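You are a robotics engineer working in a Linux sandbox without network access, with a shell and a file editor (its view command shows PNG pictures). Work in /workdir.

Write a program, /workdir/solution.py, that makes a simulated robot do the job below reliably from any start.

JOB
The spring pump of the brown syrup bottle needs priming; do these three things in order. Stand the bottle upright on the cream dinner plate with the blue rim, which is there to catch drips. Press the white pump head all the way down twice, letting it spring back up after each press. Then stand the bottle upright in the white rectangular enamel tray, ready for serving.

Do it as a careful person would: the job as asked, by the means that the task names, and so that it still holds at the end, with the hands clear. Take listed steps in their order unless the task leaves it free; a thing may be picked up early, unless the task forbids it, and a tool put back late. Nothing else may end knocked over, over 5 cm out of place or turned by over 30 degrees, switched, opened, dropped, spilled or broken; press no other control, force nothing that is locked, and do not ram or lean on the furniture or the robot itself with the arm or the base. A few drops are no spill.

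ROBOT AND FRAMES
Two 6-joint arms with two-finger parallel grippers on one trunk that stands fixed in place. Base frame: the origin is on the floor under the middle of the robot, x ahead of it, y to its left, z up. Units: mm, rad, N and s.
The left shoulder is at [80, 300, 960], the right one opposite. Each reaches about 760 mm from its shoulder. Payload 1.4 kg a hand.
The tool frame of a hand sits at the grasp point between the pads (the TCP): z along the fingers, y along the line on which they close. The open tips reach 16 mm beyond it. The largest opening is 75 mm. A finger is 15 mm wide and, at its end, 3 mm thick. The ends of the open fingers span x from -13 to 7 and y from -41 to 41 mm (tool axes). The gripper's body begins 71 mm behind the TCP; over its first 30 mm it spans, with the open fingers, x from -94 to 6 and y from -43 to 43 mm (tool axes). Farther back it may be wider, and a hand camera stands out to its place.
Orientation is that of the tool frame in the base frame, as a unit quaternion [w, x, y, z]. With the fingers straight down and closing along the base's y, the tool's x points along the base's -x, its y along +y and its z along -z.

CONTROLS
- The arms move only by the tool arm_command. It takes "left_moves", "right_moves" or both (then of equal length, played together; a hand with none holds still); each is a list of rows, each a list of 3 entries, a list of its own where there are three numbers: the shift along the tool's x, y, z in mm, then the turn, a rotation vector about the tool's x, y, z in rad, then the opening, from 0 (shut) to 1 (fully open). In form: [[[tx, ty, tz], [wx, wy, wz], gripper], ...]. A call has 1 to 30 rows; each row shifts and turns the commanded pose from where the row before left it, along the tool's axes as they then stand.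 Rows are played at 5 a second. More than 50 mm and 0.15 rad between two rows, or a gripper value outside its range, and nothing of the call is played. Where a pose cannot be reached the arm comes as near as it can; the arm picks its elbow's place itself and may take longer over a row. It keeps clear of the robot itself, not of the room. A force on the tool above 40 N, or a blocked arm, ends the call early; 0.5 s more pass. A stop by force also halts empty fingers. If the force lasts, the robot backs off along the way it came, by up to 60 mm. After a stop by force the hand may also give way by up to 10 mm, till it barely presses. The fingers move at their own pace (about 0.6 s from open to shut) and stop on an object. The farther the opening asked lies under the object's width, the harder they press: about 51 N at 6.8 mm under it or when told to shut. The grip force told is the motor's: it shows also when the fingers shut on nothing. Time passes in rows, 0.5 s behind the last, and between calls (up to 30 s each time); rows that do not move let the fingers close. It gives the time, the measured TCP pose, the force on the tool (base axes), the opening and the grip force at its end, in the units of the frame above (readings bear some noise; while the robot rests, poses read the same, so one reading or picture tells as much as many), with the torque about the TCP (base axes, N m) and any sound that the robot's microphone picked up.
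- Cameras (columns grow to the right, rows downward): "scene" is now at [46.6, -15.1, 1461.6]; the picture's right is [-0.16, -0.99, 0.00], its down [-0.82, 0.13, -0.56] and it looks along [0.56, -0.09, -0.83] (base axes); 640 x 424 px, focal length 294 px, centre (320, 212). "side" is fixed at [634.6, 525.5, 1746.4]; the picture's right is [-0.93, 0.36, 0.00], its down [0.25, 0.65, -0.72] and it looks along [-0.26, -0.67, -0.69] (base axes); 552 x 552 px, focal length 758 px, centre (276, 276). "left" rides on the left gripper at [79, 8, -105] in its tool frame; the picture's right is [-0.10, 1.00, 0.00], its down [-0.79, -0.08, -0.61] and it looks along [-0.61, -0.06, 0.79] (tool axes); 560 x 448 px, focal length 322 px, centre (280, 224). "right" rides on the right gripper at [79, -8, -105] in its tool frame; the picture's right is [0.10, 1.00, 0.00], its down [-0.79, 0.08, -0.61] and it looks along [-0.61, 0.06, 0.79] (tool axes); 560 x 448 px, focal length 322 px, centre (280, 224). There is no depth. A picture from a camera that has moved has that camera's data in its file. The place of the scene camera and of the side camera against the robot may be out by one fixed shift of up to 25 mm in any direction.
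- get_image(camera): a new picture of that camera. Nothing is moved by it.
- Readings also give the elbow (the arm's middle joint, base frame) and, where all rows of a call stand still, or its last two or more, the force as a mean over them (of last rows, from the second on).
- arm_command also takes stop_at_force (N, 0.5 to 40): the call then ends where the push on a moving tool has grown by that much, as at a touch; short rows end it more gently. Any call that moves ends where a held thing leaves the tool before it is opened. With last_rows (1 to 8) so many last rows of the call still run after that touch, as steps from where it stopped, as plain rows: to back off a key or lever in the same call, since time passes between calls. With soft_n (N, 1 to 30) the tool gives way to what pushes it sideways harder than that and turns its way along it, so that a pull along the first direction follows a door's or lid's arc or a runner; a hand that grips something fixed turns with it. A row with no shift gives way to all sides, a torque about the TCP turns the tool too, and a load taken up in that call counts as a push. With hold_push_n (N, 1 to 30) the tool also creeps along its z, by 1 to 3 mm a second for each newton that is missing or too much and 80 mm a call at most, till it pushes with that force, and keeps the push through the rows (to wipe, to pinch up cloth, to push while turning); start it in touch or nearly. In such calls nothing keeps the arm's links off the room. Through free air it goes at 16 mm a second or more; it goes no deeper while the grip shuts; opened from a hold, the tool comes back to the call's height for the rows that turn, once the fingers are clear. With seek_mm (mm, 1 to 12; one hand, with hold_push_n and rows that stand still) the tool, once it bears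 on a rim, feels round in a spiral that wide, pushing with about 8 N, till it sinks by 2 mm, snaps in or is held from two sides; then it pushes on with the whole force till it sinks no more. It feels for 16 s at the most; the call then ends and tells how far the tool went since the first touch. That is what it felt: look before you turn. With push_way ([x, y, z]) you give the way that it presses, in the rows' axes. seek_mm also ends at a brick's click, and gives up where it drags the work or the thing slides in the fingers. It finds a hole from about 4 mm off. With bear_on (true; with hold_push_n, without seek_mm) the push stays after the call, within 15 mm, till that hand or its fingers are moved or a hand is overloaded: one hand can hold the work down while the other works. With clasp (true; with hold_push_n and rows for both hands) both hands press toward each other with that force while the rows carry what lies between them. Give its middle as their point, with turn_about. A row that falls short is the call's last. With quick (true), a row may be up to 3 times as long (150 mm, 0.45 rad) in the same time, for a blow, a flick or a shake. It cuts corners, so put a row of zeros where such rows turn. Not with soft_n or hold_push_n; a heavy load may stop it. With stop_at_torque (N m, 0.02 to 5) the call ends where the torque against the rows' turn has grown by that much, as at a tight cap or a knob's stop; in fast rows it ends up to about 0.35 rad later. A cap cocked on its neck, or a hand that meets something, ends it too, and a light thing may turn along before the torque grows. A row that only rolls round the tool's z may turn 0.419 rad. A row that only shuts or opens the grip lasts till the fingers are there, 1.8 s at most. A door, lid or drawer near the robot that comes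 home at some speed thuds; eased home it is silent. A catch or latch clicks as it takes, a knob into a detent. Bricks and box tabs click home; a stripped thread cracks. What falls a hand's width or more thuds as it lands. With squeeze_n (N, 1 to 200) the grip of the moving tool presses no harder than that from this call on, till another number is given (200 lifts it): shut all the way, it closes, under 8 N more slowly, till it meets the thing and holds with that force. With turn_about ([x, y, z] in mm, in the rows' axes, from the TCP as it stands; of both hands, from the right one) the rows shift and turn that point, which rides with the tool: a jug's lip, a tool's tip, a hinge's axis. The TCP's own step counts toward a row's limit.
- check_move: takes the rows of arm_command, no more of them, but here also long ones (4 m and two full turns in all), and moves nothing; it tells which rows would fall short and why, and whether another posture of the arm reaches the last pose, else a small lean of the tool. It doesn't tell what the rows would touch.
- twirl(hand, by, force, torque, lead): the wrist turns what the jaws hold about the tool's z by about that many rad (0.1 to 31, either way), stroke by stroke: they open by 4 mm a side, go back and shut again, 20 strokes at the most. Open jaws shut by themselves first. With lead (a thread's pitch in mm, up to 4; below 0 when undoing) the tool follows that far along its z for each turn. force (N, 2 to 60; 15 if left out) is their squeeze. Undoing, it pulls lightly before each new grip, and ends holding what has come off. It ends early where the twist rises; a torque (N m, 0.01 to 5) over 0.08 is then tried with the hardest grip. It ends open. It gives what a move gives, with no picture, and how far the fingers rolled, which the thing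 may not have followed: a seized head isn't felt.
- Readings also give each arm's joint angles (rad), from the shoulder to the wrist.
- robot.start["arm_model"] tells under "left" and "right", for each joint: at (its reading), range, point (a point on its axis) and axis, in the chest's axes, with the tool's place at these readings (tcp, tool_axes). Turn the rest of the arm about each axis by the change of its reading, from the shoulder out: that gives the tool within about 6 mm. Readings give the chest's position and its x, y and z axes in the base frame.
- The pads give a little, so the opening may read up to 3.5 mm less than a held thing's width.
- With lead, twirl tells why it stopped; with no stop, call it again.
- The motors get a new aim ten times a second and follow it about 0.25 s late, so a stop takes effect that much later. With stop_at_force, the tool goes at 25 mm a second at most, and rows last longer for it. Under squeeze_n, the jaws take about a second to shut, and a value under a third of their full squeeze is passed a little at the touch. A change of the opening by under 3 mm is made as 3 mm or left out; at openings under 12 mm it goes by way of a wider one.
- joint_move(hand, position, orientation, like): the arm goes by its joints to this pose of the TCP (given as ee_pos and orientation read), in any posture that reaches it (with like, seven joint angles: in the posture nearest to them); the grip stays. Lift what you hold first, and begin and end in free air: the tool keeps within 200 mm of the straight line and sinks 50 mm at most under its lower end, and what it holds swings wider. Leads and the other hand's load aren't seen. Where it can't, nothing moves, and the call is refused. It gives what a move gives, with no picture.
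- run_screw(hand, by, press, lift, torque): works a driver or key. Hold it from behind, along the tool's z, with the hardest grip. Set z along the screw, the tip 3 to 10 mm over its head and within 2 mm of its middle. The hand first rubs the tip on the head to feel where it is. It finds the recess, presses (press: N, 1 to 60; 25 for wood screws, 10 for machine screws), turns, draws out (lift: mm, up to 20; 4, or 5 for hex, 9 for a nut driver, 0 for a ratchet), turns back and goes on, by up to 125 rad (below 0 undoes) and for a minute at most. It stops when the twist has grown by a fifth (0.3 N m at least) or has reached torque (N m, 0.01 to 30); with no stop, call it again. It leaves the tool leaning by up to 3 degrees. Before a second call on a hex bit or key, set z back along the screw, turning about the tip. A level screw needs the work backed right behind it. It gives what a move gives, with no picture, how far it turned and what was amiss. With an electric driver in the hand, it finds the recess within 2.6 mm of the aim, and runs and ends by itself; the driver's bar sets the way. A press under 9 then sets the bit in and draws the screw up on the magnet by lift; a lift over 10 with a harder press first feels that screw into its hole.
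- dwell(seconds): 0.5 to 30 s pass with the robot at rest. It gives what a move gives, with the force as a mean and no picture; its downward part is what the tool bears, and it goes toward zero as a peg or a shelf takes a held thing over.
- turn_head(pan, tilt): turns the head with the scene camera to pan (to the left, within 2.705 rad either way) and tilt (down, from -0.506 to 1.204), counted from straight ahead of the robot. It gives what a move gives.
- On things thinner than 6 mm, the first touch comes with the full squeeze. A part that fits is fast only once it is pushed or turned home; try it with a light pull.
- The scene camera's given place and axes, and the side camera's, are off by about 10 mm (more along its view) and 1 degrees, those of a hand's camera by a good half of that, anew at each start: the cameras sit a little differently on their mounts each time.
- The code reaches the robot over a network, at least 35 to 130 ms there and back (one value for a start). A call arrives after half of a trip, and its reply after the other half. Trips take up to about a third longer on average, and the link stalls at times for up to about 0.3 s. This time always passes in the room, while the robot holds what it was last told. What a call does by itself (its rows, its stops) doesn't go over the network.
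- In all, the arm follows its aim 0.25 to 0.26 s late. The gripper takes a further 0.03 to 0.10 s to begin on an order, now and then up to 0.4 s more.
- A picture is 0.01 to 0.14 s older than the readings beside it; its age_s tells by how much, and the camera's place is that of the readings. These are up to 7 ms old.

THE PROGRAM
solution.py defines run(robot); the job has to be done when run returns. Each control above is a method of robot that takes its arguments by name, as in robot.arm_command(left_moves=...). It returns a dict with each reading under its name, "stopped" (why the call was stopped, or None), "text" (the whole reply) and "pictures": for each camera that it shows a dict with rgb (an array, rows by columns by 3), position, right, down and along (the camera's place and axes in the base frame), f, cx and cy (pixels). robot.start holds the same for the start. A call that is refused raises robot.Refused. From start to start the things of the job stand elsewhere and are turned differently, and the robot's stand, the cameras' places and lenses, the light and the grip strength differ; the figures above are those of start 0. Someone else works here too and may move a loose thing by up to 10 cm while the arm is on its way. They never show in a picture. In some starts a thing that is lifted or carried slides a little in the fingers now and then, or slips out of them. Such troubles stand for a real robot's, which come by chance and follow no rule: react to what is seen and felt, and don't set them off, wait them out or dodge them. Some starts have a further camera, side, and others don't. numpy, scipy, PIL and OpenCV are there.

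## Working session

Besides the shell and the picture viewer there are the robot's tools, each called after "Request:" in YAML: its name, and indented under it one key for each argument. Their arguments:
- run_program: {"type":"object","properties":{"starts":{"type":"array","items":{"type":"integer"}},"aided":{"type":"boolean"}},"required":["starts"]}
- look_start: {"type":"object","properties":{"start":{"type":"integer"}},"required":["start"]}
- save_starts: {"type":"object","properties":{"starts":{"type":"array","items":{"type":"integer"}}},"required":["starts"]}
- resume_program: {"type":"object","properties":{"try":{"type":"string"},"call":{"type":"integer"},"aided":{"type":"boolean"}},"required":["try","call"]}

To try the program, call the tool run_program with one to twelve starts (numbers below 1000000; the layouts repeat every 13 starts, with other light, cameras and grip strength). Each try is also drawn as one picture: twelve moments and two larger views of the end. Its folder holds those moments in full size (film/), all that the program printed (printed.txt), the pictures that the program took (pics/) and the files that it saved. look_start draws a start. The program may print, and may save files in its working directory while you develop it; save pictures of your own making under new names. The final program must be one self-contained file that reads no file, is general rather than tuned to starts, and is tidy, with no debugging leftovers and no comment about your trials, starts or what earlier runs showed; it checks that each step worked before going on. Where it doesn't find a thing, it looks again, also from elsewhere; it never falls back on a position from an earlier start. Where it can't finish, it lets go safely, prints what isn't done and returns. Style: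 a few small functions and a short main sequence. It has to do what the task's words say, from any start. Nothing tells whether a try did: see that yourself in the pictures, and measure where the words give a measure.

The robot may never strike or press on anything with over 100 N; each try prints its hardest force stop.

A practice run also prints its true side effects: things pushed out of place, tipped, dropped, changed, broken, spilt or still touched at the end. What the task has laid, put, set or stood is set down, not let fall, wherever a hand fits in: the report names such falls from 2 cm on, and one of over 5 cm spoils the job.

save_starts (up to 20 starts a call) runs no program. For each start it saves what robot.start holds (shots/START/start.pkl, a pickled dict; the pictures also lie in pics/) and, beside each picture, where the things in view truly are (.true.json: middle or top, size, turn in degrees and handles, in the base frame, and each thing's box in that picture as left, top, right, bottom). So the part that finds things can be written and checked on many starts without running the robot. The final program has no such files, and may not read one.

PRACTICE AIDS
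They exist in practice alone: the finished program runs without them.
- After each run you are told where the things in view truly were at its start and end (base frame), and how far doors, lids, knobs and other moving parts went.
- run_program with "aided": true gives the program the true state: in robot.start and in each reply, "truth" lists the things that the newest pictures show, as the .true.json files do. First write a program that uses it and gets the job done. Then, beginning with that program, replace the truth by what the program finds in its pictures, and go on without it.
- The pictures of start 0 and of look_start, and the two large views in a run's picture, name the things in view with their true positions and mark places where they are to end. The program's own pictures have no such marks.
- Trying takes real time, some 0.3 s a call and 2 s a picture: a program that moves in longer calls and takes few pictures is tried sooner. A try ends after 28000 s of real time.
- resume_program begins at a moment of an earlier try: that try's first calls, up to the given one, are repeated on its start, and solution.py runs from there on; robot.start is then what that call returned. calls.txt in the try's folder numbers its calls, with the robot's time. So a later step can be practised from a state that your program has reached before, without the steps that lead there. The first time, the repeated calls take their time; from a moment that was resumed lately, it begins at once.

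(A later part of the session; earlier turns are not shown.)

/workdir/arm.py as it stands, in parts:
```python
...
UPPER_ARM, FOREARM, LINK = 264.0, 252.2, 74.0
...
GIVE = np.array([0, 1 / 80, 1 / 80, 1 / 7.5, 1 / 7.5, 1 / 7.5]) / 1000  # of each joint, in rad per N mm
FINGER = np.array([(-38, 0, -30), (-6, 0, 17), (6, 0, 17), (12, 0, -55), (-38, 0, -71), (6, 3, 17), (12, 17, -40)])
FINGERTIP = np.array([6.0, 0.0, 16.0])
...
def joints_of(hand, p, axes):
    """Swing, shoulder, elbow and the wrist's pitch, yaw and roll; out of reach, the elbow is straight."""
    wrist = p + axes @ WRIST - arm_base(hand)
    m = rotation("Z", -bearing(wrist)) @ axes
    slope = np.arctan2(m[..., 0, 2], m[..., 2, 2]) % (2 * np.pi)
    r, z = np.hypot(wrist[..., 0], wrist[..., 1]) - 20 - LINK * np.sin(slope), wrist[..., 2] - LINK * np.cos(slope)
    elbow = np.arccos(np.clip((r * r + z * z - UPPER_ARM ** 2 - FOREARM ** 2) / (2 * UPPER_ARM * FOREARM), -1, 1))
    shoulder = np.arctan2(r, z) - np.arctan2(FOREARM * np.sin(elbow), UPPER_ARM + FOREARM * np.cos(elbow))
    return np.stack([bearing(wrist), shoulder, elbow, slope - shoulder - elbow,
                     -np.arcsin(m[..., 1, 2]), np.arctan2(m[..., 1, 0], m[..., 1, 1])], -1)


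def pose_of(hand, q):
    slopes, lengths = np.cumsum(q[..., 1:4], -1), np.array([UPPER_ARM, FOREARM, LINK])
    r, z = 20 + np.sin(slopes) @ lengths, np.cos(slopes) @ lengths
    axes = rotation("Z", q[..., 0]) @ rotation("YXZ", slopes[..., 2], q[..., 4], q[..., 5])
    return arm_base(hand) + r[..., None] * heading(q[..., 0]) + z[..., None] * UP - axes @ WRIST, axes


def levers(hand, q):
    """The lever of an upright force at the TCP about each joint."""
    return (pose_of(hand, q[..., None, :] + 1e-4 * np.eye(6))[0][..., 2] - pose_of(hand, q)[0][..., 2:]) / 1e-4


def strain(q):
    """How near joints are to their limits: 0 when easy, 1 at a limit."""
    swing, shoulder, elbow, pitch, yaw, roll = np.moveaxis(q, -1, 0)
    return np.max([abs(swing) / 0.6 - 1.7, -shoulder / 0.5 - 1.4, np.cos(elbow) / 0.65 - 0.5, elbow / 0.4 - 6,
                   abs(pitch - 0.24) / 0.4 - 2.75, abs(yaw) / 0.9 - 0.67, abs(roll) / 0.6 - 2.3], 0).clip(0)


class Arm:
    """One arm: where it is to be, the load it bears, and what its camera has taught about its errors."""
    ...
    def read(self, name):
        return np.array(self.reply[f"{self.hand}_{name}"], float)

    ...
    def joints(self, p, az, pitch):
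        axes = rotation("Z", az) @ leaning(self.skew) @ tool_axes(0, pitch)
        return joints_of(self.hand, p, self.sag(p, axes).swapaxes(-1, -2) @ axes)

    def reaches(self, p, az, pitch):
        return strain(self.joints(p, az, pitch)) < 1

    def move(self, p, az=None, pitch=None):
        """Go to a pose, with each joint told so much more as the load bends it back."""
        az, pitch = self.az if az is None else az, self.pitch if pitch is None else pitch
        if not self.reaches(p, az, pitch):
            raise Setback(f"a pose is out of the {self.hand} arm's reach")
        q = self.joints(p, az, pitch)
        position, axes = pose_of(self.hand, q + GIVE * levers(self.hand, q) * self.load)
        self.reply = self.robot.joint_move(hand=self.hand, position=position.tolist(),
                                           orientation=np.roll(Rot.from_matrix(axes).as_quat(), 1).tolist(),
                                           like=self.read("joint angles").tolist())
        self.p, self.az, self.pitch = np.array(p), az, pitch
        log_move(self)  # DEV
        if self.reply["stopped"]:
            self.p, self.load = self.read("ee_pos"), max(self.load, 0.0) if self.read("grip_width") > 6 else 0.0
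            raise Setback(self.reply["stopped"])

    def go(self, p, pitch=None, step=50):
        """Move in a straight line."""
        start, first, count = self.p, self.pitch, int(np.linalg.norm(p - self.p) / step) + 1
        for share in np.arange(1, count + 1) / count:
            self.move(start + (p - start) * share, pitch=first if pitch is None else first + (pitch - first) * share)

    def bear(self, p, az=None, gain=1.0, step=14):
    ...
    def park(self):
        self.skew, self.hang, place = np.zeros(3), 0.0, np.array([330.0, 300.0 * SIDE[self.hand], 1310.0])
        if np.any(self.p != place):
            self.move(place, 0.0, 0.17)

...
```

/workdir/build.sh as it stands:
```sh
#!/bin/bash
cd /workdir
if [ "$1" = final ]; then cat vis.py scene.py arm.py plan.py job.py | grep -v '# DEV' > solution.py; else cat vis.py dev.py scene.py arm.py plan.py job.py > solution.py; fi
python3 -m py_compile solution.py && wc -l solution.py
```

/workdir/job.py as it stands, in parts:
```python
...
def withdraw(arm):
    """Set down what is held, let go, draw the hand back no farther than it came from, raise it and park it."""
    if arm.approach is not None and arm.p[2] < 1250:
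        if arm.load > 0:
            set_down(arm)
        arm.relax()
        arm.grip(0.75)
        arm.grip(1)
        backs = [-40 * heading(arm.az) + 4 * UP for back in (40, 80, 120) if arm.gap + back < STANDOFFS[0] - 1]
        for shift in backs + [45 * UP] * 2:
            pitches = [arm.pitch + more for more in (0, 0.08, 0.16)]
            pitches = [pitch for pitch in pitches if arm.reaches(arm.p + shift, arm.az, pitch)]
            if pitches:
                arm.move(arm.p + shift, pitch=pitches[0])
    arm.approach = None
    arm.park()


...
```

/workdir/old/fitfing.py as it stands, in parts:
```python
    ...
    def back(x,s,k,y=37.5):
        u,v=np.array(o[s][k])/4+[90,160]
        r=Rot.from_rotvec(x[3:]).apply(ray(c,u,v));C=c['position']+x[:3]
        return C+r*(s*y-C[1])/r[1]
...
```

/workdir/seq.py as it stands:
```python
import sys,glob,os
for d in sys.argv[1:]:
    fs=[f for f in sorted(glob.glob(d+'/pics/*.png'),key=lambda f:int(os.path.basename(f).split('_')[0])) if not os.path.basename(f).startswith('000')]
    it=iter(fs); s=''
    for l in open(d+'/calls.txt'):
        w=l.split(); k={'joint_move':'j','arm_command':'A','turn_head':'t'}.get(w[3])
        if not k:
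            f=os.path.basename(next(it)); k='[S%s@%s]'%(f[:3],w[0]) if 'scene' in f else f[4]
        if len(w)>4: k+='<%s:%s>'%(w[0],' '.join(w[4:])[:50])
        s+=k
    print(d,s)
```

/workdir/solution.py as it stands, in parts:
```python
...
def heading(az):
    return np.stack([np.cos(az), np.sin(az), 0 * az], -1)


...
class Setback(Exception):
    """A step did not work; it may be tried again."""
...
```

```bash
cd /workdir && python3 - <<'E'
def sub(s,a,b):
    assert s.count(a)==1,a
    return s.replace(a,b)
a=open('arm.py').read()
a=sub(a,'''FINGER = np.array(''','''JOINT_RANGE = (-1.7, -1.3, 0.1, -1.27, -1.51, -2.0), (1.7, 2.0, 2.8, 1.75, 1.51, 2.0)
FINGER = np.array(''')
a=sub(a,'out of reach, the elbow is straight."""','out of reach, the elbow is all but straight."""')
a=sub(a,'(2 * UPPER_ARM * FOREARM), -1, 1))','(2 * UPPER_ARM * FOREARM), -1, 0.98))')
a=sub(a,'''        """Go to a pose, with each joint told so much more as the load bends it back."""
''','''        """Go as near to a pose as the joints allow, with each told so much more as the load bends it back."""
''')
a=sub(a,'''        if not self.reaches(p, az, pitch):
            raise Setback(f"a pose is out of the {self.hand} arm's reach")
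        q = self.joints(p, az, pitch)
        position, axes = pose_of(self.hand, q + GIVE * levers(self.hand, q) * self.load)
''','''        q = self.joints(p, az, pitch)
        position, axes = pose_of(self.hand, np.clip(q + GIVE * levers(self.hand, q) * self.load, *JOINT_RANGE))
''')
a=sub(a,'''        start, first, count = self.p, self.pitch, int(np.linalg.norm(p - self.p) / step) + 1
        for share in np.arange(1, count + 1) / count:
            self.move(start + (p - start) * share, pitch=first if pitch is None else first + (pitch - first) * share)
''','''        count = int(np.linalg.norm(p - self.p) / step) + 2
        line = np.linspace([*self.p, self.pitch], [*p, self.pitch if pitch is None else pitch], count)[1:]
        if not self.reaches(line[:, :3], self.az, line[:, 3]).all():
            raise Setback(f"the way is out of the {self.hand} arm's reach")
        for pose in line:
            self.move(pose[:3], pitch=pose[3])
''')
open('arm.py','w').write(a)
j=open('job.py').read()
j=sub(j,'''            pitches = [arm.pitch + more for more in (0, 0.08, 0.16)]
            pitches = [pitch for pitch in pitches if arm.reaches(arm.p + shift, arm.az, pitch)]
            if pitches:
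                arm.move(arm.p + shift, pitch=pitches[0])
''','''            pitches = arm.pitch + np.array([0, 0.08, 0.16])
            strains = strain(arm.joints(arm.p + shift, arm.az, pitches)).clip(0.99)
            if strains.min() < 1.1:
                arm.gap -= shift @ heading(arm.az)
                arm.move(arm.p + shift, pitch=pitches[strains.argmin()])
''')
open('job.py','w').write(j)
E
./build.sh final; awk 'length>120{print FILENAME": "FNR": "length}' solution.py; python3 - <<'E'
import util,numpy as np,solution as S
np.set_printoptions(precision=3,suppress=True,linewidth=200)
s=util.start(150)
class R:
    start=s; Refused=ValueError
    @staticmethod
    def joint_move(hand,position,orientation,like):
        print(np.round(position,1),np.round(orientation,3)); return {**s,hand+'_ee_pos':position,'stopped':None}
    @staticmethod
    def arm_command(**k): return a.reply
a=S.Arm(R,'right'); a.lean=np.array([0.02,0.05,0]); a.park(); az=1.309
p=np.array([614,-58,1047.]); a.move(p-190*S.heading(az),az,0.35); a.approach=az; a.gap=190
a.go(p-65*S.heading(az),0.0,40); a.gap=65
try: a.go(p+[40,0,0],0.0,40)
except S.Setback as e: print(e)
a.move(p+[30,0,0]); a.gap=0; print('withdraw'); S.withdraw(a); print(a.gap)
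E
```

```text
1108 solution.py
[ 330. -300. 1310.] [ 0.663 -0.006  0.748 -0.008]
[ 564.8 -241.5 1047. ] [ 0.463 -0.513  0.644  0.328]
[ 572.9 -211.3 1047. ] [ 0.491 -0.498  0.623  0.351]
[ 581.  -181.2 1047. ] [ 0.519 -0.482  0.6    0.373]
[ 589.1 -151.  1047. ] [ 0.546 -0.464  0.576  0.394]
[ 597.2 -120.8 1047. ] [ 0.571 -0.446  0.55   0.414]
[ 616.1  -99.9 1047. ] [ 0.572 -0.446  0.55   0.415]
[ 635.1  -78.9 1047. ] [ 0.572 -0.445  0.549  0.415]
[ 654.  -58. 1047.] [ 0.573 -0.445  0.549  0.416]
[ 644.  -58. 1047.] [ 0.573 -0.445  0.549  0.416]
withdraw
[ 644.  -58. 1047.] [ 0.573 -0.445  0.549  0.416]
[ 633.6  -96.6 1051. ] [ 0.572 -0.446  0.55   0.415]
[ 623.3 -135.3 1055. ] [ 0.571 -0.447  0.551  0.414]
[ 612.9 -173.9 1059. ] [ 0.569 -0.447  0.552  0.413]
[ 612.9 -173.9 1104. ] [ 0.569 -0.447  0.552  0.413]
[ 612.9 -173.9 1149. ] [ 0.569 -0.447  0.552  0.413]
[ 330. -300. 1310.] [ 0.663 -0.006  0.748 -0.008]
120.0
```

Request:
run_program:
  starts: [162,170,171,172,173,174,175,176,177,178,179,180]

```text
start 162: the program ran to its end; ended at 210 s after 236 calls; force stops 0; side effects: none; picture: runs/035_start162/film.png
truly, at the start (base frame, mm): cocoa syrup bottle middle [632.0, -68.0, 977.0], turned -88.0 degrees; dirty plate middle [561.0, -295.0, 912.0], turned -92.0 degrees; syrup pump middle [609.0, -69.0, 1080.0], slid to -0.0 (shut 0.0, open 16.0); enamel tray middle [527.0, 213.0, 915.0], turned -103.0 degrees; top kitchen drawer middle [610.0, 473.0, 752.0], slid to 0.0 (shut 0.0, open 432.0); right window cupboard door middle [408.0, -404.0, 504.0], turned to 0.0 degrees (shut 0.0, open 88.0)
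truly, at the end (base frame, mm): cocoa syrup bottle middle [522.0, 195.0, 981.0], turned -112.0 degrees; dirty plate middle [561.0, -295.0, 912.0], turned -92.0 degrees; syrup pump middle [501.0, 203.0, 1084.0], slid to -0.0 (shut 0.0, open 16.0); enamel tray middle [527.0, 213.0, 915.0], turned -103.0 degrees
truly, parts that move: syrup pump slides from 0 (shut) to 16 (open) mm: -0 at the start, -0 to 16 on the way, -0 at the end; top kitchen drawer slides from 0 (shut) to 432 (open) mm: 0 at the start, 0 to 0 on the way, 0 at the end; right window cupboard door turns from 0 (shut) to 88 (open) degrees: 0 at the start, 0 to 0 on the way, 0 at the end
Setback: the way is out of the right arm's reach.
The bottle is primed and stands in the tray.

start 170: the program ran to its end; ended at 330 s after 391 calls; force stops 0; side effects: none; picture: runs/035_start170/film.png
truly, at the start (base frame, mm): cocoa syrup bottle middle [504.0, -47.0, 977.0], turned -62.0 degrees; dirty plate middle [584.0, -318.0, 912.0], turned 125.0 degrees; syrup pump middle [484.0, -58.0, 1080.0], slid to -0.0 (shut 0.0, open 16.0); enamel tray middle [496.0, 313.0, 915.0], turned -51.0 degrees; left window cupboard door middle [408.0, 239.0, 503.0], turned to 0.0 degrees (shut 0.0, open 100.0); right window cupboard door middle [408.0, -204.0, 504.0], turned to 0.0 degrees (shut 0.0, open 88.0)
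truly, at the end (base frame, mm): cocoa syrup bottle middle [492.0, 311.0, 981.0], turned 23.0 degrees; dirty plate middle [584.0, -318.0, 912.0], turned 125.0 degrees; syrup pump middle [501.0, 290.0, 1084.0], slid to -0.0 (shut 0.0, open 16.0); enamel tray middle [496.0, 313.0, 915.0], turned -51.0 degrees
truly, parts that move: syrup pump slides from 0 (shut) to 16 (open) mm: -0 at the start, -0 to 16 on the way, -0 at the end; left window cupboard door turns from 0 (shut) to 100 (open) degrees: 0 at the start, 0 to 0 on the way, 0 at the end; right window cupboard door turns from 0 (shut) to 88 (open) degrees: 0 at the start, 0 to 0 on the way, 0 at the end
The bottle is primed and stands in the tray.

start 171: the program ran to its end; ended at 256 s after 310 calls; force stops 0; side effects: none; picture: runs/035_start171/film.png
truly, at the start (base frame, mm): cocoa syrup bottle middle [501.0, 35.0, 977.0], turned 20.0 degrees; dirty plate middle [606.0, -176.0, 912.0], turned 163.0 degrees; syrup pump middle [509.0, 13.0, 1080.0], slid to -0.0 (shut 0.0, open 16.0); enamel tray middle [494.0, 437.0, 915.0], turned -83.0 degrees; right window cupboard door middle [408.0, -304.0, 504.0], turned to 0.0 degrees (shut 0.0, open 88.0); left window cupboard door middle [408.0, 139.0, 503.0], turned to 0.0 degrees (shut 0.0, open 100.0); top kitchen drawer middle [610.0, 573.0, 752.0], slid to 0.0 (shut 0.0, open 432.0)
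truly, at the end (base frame, mm): cocoa syrup bottle middle [498.0, 438.0, 981.0], turned 143.0 degrees; dirty plate middle [606.0, -176.0, 912.0], turned 163.0 degrees; syrup pump middle [512.0, 456.0, 1084.0], slid to -0.0 (shut 0.0, open 16.0); enamel tray middle [494.0, 437.0, 915.0], turned -83.0 degrees
truly, parts that move: syrup pump slides from 0 (shut) to 16 (open) mm: -0 at the start, -0 to 16 on the way, -0 at the end; right window cupboard door turns from 0 (shut) to 88 (open) degrees: 0 at the start, 0 to 0 on the way, 0 at the end; left window cupboard door turns from 0 (shut) to 100 (open) degrees: 0 at the start, 0 to 0 on the way, 0 at the end; top kitchen drawer slides from 0 (shut) to 432 (open) mm: 0 at the start, 0 to 0 on the way, 0 at the end
Setback: the hand's camera does not make out the bottle.
The bottle is primed and stands in the tray.

start 172: the program ran to its end; ended at 192 s after 240 calls; force stops 0; side effects: none; picture: runs/035_start172/film.png
truly, at the start (base frame, mm): cocoa syrup bottle middle [485.0, 40.0, 977.0], turned -147.0 degrees; dirty plate middle [600.0, -278.0, 912.0], turned 91.0 degrees; syrup pump middle [473.0, 59.0, 1080.0], slid to -0.0 (shut 0.0, open 16.0); enamel tray middle [473.0, 305.0, 915.0], turned -72.0 degrees; right window cupboard door middle [408.0, -304.0, 504.0], turned to 0.0 degrees (shut 0.0, open 88.0); left window cupboard door middle [408.0, 139.0, 503.0], turned to 0.0 degrees (shut 0.0, open 100.0)
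truly, at the end (base frame, mm): cocoa syrup bottle middle [494.0, 270.0, 981.0], turned -148.0 degrees; dirty plate middle [600.0, -278.0, 912.0], turned 91.0 degrees; syrup pump middle [481.0, 289.0, 1084.0], slid to -0.0 (shut 0.0, open 16.0); enamel tray middle [473.0, 305.0, 915.0], turned -72.0 degrees
truly, parts that move: syrup pump slides from 0 (shut) to 16 (open) mm: -0 at the start, -0 to 16 on the way, -0 at the end; right window cupboard door turns from 0 (shut) to 88 (open) degrees: 0 at the start, 0 to 0 on the way, 0 at the end; left window cupboard door turns from 0 (shut) to 100 (open) degrees: 0 at the start, 0 to 0 on the way, 0 at the end; shutter crank turns from 0 (shut) to 3600 (open) degrees: 2614.7 at the start, 2614.7 to 2614.7 on the way, 2614.7 at the end; top kitchen drawer slides from 0 (shut) to 432 (open) mm: 0 at the start, 0 to 0 on the way, 0 at the end
The bottle is primed and stands in the tray.

start 173: the program ran to its end; ended at 187 s after 222 calls; force stops 0; side effects: none; picture: runs/035_start173/film.png
truly, at the start (base frame, mm): cocoa syrup bottle middle [608.0, -24.0, 977.0], turned 89.0 degrees; dirty plate middle [473.0, -305.0, 912.0], turned 95.0 degrees; syrup pump middle [631.0, -24.0, 1080.0], slid to -0.0 (shut 0.0, open 16.0); enamel tray middle [459.0, 285.0, 915.0], turned 43.0 degrees; top kitchen drawer middle [560.0, 523.0, 752.0], slid to 0.0 (shut 0.0, open 432.0)
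truly, at the end (base frame, mm): cocoa syrup bottle middle [435.0, 272.0, 981.0], turned 94.0 degrees; dirty plate middle [473.0, -305.0, 912.0], turned 95.0 degrees; syrup pump middle [458.0, 274.0, 1084.0], slid to -0.0 (shut 0.0, open 16.0); enamel tray middle [459.0, 285.0, 915.0], turned 43.0 degrees
truly, parts that move: syrup pump slides from 0 (shut) to 16 (open) mm: -0 at the start, -0 to 16 on the way, -0 at the end; top kitchen drawer slides from 0 (shut) to 432 (open) mm: 0 at the start, 0 to 0 on the way, 0 at the end
The bottle is primed and stands in the tray.

start 174: the program ran to its end; ended at 297 s after 366 calls; force stops 0; side effects: none; picture: runs/035_start174/film.png
truly, at the start (base frame, mm): cocoa syrup bottle middle [638.0, 77.0, 977.0], turned 152.0 degrees; dirty plate middle [517.0, -259.0, 912.0], turned 86.0 degrees; syrup pump middle [649.0, 97.0, 1080.0], slid to -0.0 (shut 0.0, open 16.0); enamel tray middle [496.0, 319.0, 915.0], turned -134.0 degrees; right window cupboard door middle [408.0, -254.0, 504.0], turned to 0.0 degrees (shut 0.0, open 88.0); top kitchen drawer middle [610.0, 623.0, 752.0], slid to 0.0 (shut 0.0, open 432.0); left window cupboard door middle [408.0, 189.0, 503.0], turned to 0.0 degrees (shut 0.0, open 100.0)
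truly, at the end (base frame, mm): cocoa syrup bottle middle [493.0, 319.0, 981.0], turned 165.0 degrees; dirty plate middle [517.0, -259.0, 912.0], turned 86.0 degrees; syrup pump middle [499.0, 342.0, 1084.0], slid to -0.0 (shut 0.0, open 16.0); enamel tray middle [496.0, 319.0, 915.0], turned -134.0 degrees
truly, parts that move: syrup pump slides from 0 (shut) to 16 (open) mm: -0 at the start, -0 to 16 on the way, -0 at the end; right window cupboard door turns from 0 (shut) to 88 (open) degrees: 0 at the start, 0 to 0 on the way, 0 at the end; top kitchen drawer slides from 0 (shut) to 432 (open) mm: 0 at the start, 0 to 0 on the way, 0 at the end; left window cupboard door turns from 0 (shut) to 100 (open) degrees: 0 at the start, 0 to 0 on the way, 0 at the end
Setback: the bottle may have been moved.
The bottle is primed and stands in the tray.

start 175: the program ran to its end; ended at 193 s after 235 calls; force stops 0; side effects: none; picture: runs/035_start175/film.png
truly, at the start (base frame, mm): cocoa syrup bottle middle [632.0, -68.0, 977.0], turned -88.0 degrees; dirty plate middle [561.0, -295.0, 912.0], turned -92.0 degrees; syrup pump middle [609.0, -69.0, 1080.0], slid to -0.0 (shut 0.0, open 16.0); enamel tray middle [527.0, 213.0, 915.0], turned -103.0 degrees; top kitchen drawer middle [610.0, 473.0, 752.0], slid to 0.0 (shut 0.0, open 432.0); right window cupboard door middle [408.0, -404.0, 504.0], turned to 0.0 degrees (shut 0.0, open 88.0)
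truly, at the end (base frame, mm): cocoa syrup bottle middle [524.0, 212.0, 981.0], turned -152.0 degrees; dirty plate middle [561.0, -295.0, 912.0], turned -92.0 degrees; syrup pump middle [513.0, 232.0, 1084.0], slid to -0.0 (shut 0.0, open 16.0); enamel tray middle [527.0, 213.0, 915.0], turned -103.0 degrees
truly, parts that move: syrup pump slides from 0 (shut) to 16 (open) mm: -0 at the start, -0 to 16 on the way, -0 at the end; top kitchen drawer slides from 0 (shut) to 432 (open) mm: 0 at the start, 0 to 0 on the way, 0 at the end; right window cupboard door turns from 0 (shut) to 88 (open) degrees: 0 at the start, 0 to 0 on the way, 0 at the end
The bottle is primed and stands in the tray.

start 176: the program ran to its end; ended at 282 s after 314 calls; force stops 0; side effects: none; picture: runs/035_start176/film.png
truly, at the start (base frame, mm): cocoa syrup bottle middle [463.0, -53.0, 977.0], turned 86.0 degrees; dirty plate middle [581.0, -341.0, 912.0], turned -166.0 degrees; syrup pump middle [486.0, -55.0, 1080.0], slid to -0.0 (shut 0.0, open 16.0); enamel tray middle [516.0, 362.0, 915.0], turned -119.0 degrees; right window cupboard door middle [408.0, -304.0, 504.0], turned to 0.0 degrees (shut 0.0, open 88.0); top kitchen drawer middle [610.0, 573.0, 752.0], slid to 0.0 (shut 0.0, open 432.0); left window cupboard door middle [408.0, 139.0, 503.0], turned to 0.0 degrees (shut 0.0, open 100.0)
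truly, at the end (base frame, mm): cocoa syrup bottle middle [510.0, 356.0, 981.0], turned 141.0 degrees; dirty plate middle [581.0, -341.0, 912.0], turned -166.0 degrees; syrup pump middle [525.0, 374.0, 1084.0], slid to -0.0 (shut 0.0, open 16.0); enamel tray middle [516.0, 362.0, 915.0], turned -119.0 degrees
truly, parts that move: syrup pump slides from 0 (shut) to 16 (open) mm: -0 at the start, -0 to 16 on the way, -0 at the end; right window cupboard door turns from 0 (shut) to 88 (open) degrees: 0 at the start, 0 to 0 on the way, 0 at the end; top kitchen drawer slides from 0 (shut) to 432 (open) mm: 0 at the start, 0 to 0 on the way, 0 at the end; left window cupboard door turns from 0 (shut) to 100 (open) degrees: 0 at the start, 0 to 0 on the way, 0 at the end
Setback: the bottle may have been moved.
The bottle is primed and stands in the tray.

start 177: the program ran to its end; ended at 205 s after 239 calls; force stops 0; side effects: none; picture: runs/035_start177/film.png
truly, at the start (base frame, mm): cocoa syrup bottle middle [413.0, -80.0, 977.0], turned -163.0 degrees; dirty plate middle [431.0, -315.0, 912.0], turned 98.0 degrees; syrup pump middle [406.0, -58.0, 1080.0], slid to -0.0 (shut 0.0, open 16.0); enamel tray middle [459.0, 268.0, 915.0], turned 115.0 degrees; white tub middle [672.0, 110.0, 925.0], turned -90.0 degrees
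truly, at the end (base frame, mm): cocoa syrup bottle middle [466.0, 252.0, 981.0], turned -133.0 degrees; dirty plate middle [431.0, -315.0, 912.0], turned 98.0 degrees; syrup pump middle [450.0, 267.0, 1084.0], slid to -0.0 (shut 0.0, open 16.0); enamel tray middle [459.0, 268.0, 915.0], turned 115.0 degrees
truly, parts that move: syrup pump slides from 0 (shut) to 16 (open) mm: -0 at the start, -0 to 16 on the way, -0 at the end; top kitchen drawer slides from 0 (shut) to 432 (open) mm: 0 at the start, 0 to 0 on the way, 0 at the end
Setback: the bottle has been moved.
The bottle is primed and stands in the tray.

start 178: the program ran to its end; ended at 244 s after 307 calls; force stops 0; side effects: none; picture: runs/035_start178/film.png
truly, at the start (base frame, mm): cocoa syrup bottle middle [472.0, 55.0, 977.0], turned 19.0 degrees; dirty plate middle [467.0, -273.0, 912.0], turned -82.0 degrees; syrup pump middle [479.0, 33.0, 1080.0], slid to -0.0 (shut 0.0, open 16.0); enamel tray middle [502.0, 351.0, 915.0], turned -31.0 degrees; left window cupboard door middle [408.0, 189.0, 503.0], turned to 0.0 degrees (shut 0.0, open 100.0); right window cupboard door middle [408.0, -254.0, 504.0], turned to 0.0 degrees (shut 0.0, open 88.0)
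truly, at the end (base frame, mm): cocoa syrup bottle middle [499.0, 348.0, 981.0], turned 142.0 degrees; dirty plate middle [467.0, -273.0, 912.0], turned -82.0 degrees; syrup pump middle [513.0, 366.0, 1084.0], slid to -0.0 (shut 0.0, open 16.0); enamel tray middle [502.0, 351.0, 915.0], turned -31.0 degrees
truly, parts that move: syrup pump slides from 0 (shut) to 16 (open) mm: -0 at the start, -0 to 16 on the way, -0 at the end; left window cupboard door turns from 0 (shut) to 100 (open) degrees: 0 at the start, 0 to 0 on the way, 0 at the end; right window cupboard door turns from 0 (shut) to 88 (open) degrees: 0 at the start, 0 to 0 on the way, 0 at the end; top kitchen drawer slides from 0 (shut) to 432 (open) mm: 0 at the start, 0 to 0 on the way, 0 at the end
Setback: the hand's camera does not make out the bottle.
The bottle is primed and stands in the tray.

start 179: the program ran to its end; ended at 247 s after 279 calls; force stops 0; side effects: none; picture: runs/035_start179/film.png
truly, at the start (base frame, mm): cocoa syrup bottle middle [504.0, 22.0, 977.0], turned -137.0 degrees; dirty plate middle [542.0, -326.0, 912.0], turned -62.0 degrees; syrup pump middle [488.0, 39.0, 1080.0], slid to -0.0 (shut 0.0, open 16.0); enamel tray middle [572.0, 254.0, 915.0], turned 12.0 degrees; left window cupboard door middle [408.0, 239.0, 503.0], turned to 0.0 degrees (shut 0.0, open 100.0); right window cupboard door middle [408.0, -204.0, 504.0], turned to 0.0 degrees (shut 0.0, open 88.0)
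truly, at the end (base frame, mm): cocoa syrup bottle middle [566.0, 252.0, 981.0], turned 145.0 degrees; dirty plate middle [542.0, -326.0, 912.0], turned -62.0 degrees; syrup pump middle [579.0, 271.0, 1084.0], slid to -0.0 (shut 0.0, open 16.0); enamel tray middle [572.0, 254.0, 915.0], turned 12.0 degrees
truly, parts that move: syrup pump slides from 0 (shut) to 16 (open) mm: -0 at the start, -0 to 16 on the way, -0 at the end; left window cupboard door turns from 0 (shut) to 100 (open) degrees: 0 at the start, 0 to 0 on the way, 0 at the end; right window cupboard door turns from 0 (shut) to 88 (open) degrees: 0 at the start, 0 to 0 on the way, 0 at the end
The bottle is primed and stands in the tray.

start 180: the program ran to its end; ended at 288 s after 346 calls; force stops 0; side effects: none; picture: runs/035_start180/film.png
truly, at the start (base frame, mm): cocoa syrup bottle middle [541.0, -45.0, 977.0], turned 65.0 degrees; dirty plate middle [689.0, -293.0, 912.0], turned 30.0 degrees; syrup pump middle [562.0, -55.0, 1080.0], slid to -0.0 (shut 0.0, open 16.0); enamel tray middle [592.0, 277.0, 915.0], turned 9.0 degrees; right window cupboard door middle [508.0, -304.0, 504.0], turned to 0.0 degrees (shut 0.0, open 88.0)
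truly, at the end (base frame, mm): cocoa syrup bottle middle [589.0, 279.0, 981.0], turned 131.0 degrees; dirty plate middle [689.0, -293.0, 912.0], turned 30.0 degrees; syrup pump middle [606.0, 294.0, 1084.0], slid to -0.0 (shut 0.0, open 16.0); enamel tray middle [592.0, 277.0, 915.0], turned 9.0 degrees
truly, parts that move: syrup pump slides from 0 (shut) to 16 (open) mm: -0 at the start, -0 to 16 on the way, -0 at the end; right window cupboard door turns from 0 (shut) to 88 (open) degrees: 0 at the start, 0 to 0 on the way, 0 at the end; top kitchen drawer slides from 0 (shut) to 432 (open) mm: 0 at the start, 0 to 0 on the way, 0 at the end
The bottle is primed and stands in the tray.
```

```bash
cd /workdir && cp solution.py old/ctx8/solution_v5.py; python3 t_story.py $(ls -d runs/* | tail -12)
```

```text
035_start162 abort(moved 0); carry>plate; PRESSx2(off 8, nozzle -15); carry>tray
035_start170 carry; carry>plate; carry>plate; PRESSx2(off 11, nozzle -17); carry; carry>tray
035_start171 carry>plate; PRESSx1(off 6, nozzle -13); PRESSx1(off 6, nozzle -13); carry; carry>tray
035_start172 carry+slide>plate; PRESSx2(off 5, nozzle -12); carry>tray
035_start173 carry>plate; PRESSx2(off 17, nozzle -23); carry>tray
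035_start174 carry+slide>plate; abort(moved 0); carry>plate; PRESSx2(off 17, nozzle -23); carry; carry>tray
035_start175 carry>plate; PRESSx2(off 17, nozzle -21); carry+slide>tray
035_start176 abort(moved 83); carry>plate; PRESSx2(off 26, nozzle -33); carry; carry>tray
035_start177 abort(moved 77); carry>plate; PRESSx2(off 24, nozzle -22); carry>tray
035_start178 carry>plate; PRESSx1(off 13, nozzle -20); PRESSx1(off 15, nozzle -21); carry; carry>tray
035_start179 carry>plate; PRESSx2(off 12, nozzle -19); carry; carry>tray
035_start180 carry>plate; PRESSx2(off 10, nozzle -17); carry+slide; carry; carry>tray
```

```bash
cd /workdir; python3 seq.py runs/035_start171 runs/035_start178; python3 t_sunk.py runs/035_start*; python3 t_strokes.py m1.png runs/035_start* >/dev/null; python3 - <<'E'
import cv2,numpy as np
im=cv2.imread('/workdir/m1.png'); h=im.shape[0]//2; cv2.imwrite('/workdir/m1.png',np.hstack([im[:h],im[h:]]))
E
```

```text
runs/035_start171 jjt[S004@4]rjrjjrjjjrjjrjjrjrAjjjjjjjjjjjjjjjjjjj[S049@43]jj[S052@46]jj[S055@49]jjjjjjjjjjjjAAjjjjjj[S079@70][S080@71]jjjrAjjrjjrjjrjrjrjrjrjrjrjrjrjrjrjrjrjrjjjjjjrjrrjAAjjjjjj[S148@131]rjrjjrAjjjrjjrjjrjrjrjrjrjrjrjrjrjrjrjrjjjjjjrjAAjjjjjj[S209@187][S210@188]jjjrjjjrjjrjrjrAjjjjjjjjjjjjjjjjjjjjjjjj[S254@229]jjjjjjjjjjjAAjjjjjj[S275@249]ljljjljjljjljjljlAjjjjjjjjjjjjjjjjjjj[S315@287]jj[S318@290]jjjjjjjjjjjAAjjjjjj[S339@310]
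runs/035_start178 jjt[S004@4]rjrjjrjjrjjrjjrjrAjjjjjjjjjjjjjjjjjjjjjj[S051@45]jj[S054@48]jjjjjjjjjjjAAjjjjjj[S077@68][S078@69]jjjrAjjjrjjrjjrjrjrjrjrjrjrjrjrjrjrjrjrjjjjjjrjrrjAAjjjjjj[S144@128]rjrjjrAjjjrjjrjjrjrjrjrjrjrjrjrjrjrjrjrjrjjjjjjrjAAjjjjjj[S207@186][S208@187]jjjrjjrjjrjrjrAjjjjjjjjjjjjjjjjjj[S245@221]jjjjjjjjjjjAAjjjjjj[S266@241]ljljjljjjljjljjljlAjjjjjjjjjjjjjjjjjjjjjjj[S312@284]jj[S315@287]jjjjjjjjjjjAAjjjjjj[S336@307]
035_start162  | 9.6 13.3 15.2 15.1 14.3 (sup 0.66)  | 34.7 23.4 11.5 7.9 -3.6 (sup 0.33)
035_start170  | 7.2 10.7 13.5 15.1 14.8 (sup 0.69)  | 9.4 13.5 14.9 15.1 14.8 (sup 0.70)
035_start171  | 5.8 8.6 12.1 13.5 13.3 (sup 0.57)  | 9.5 12.4 14.5 14.7 3.3 (sup 0.30)
035_start172  | 11.4 14.1 15.3 15.4 15.2 (sup 0.69)  | 8.9 11.5 14.7 15.3 15.1 (sup 0.69)
035_start173  | 9.0 11.8 14.8 14.6 15.0 (sup 0.74)  | 9.1 11.8 14.8 15.0 14.2 (sup 0.73)
035_start174  | 10.7 12.7 14.7 14.7 14.6 (sup 0.71)  | 10.4 12.4 14.1 14.6 14.7 (sup 0.70)
035_start175  | 9.2 23.9 14.1 14.7 14.8 (sup 0.70)  | 9.5 12.1 14.0 14.8 14.9 (sup 0.66)
035_start176  | 11.4 13.9 14.4 15.4 15.5 (sup 0.75)  | 8.8 11.7 14.2 15.7 15.4 (sup 0.75)
035_start177  | 9.1 12.1 14.6 14.9 15.4 (sup 0.64)  | 8.3 11.7 14.7 14.4 14.5 (sup 0.64)
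035_start178  | 10.3 12.3 13.8 14.3 14.9 (sup 0.63)  | 10.4 12.5 15.2 15.2 15.3 (sup 0.68)
035_start179  | 10.9 13.3 14.6 15.8 15.4 (sup 0.54)  | 11.0 13.4 14.8 15.4 15.3 (sup 0.57)
035_start180  | 9.0 11.7 13.6 14.0 14.1 (sup 0.68)  | 9.2 12.6 14.4 14.2 14.7 (sup 0.66)
```

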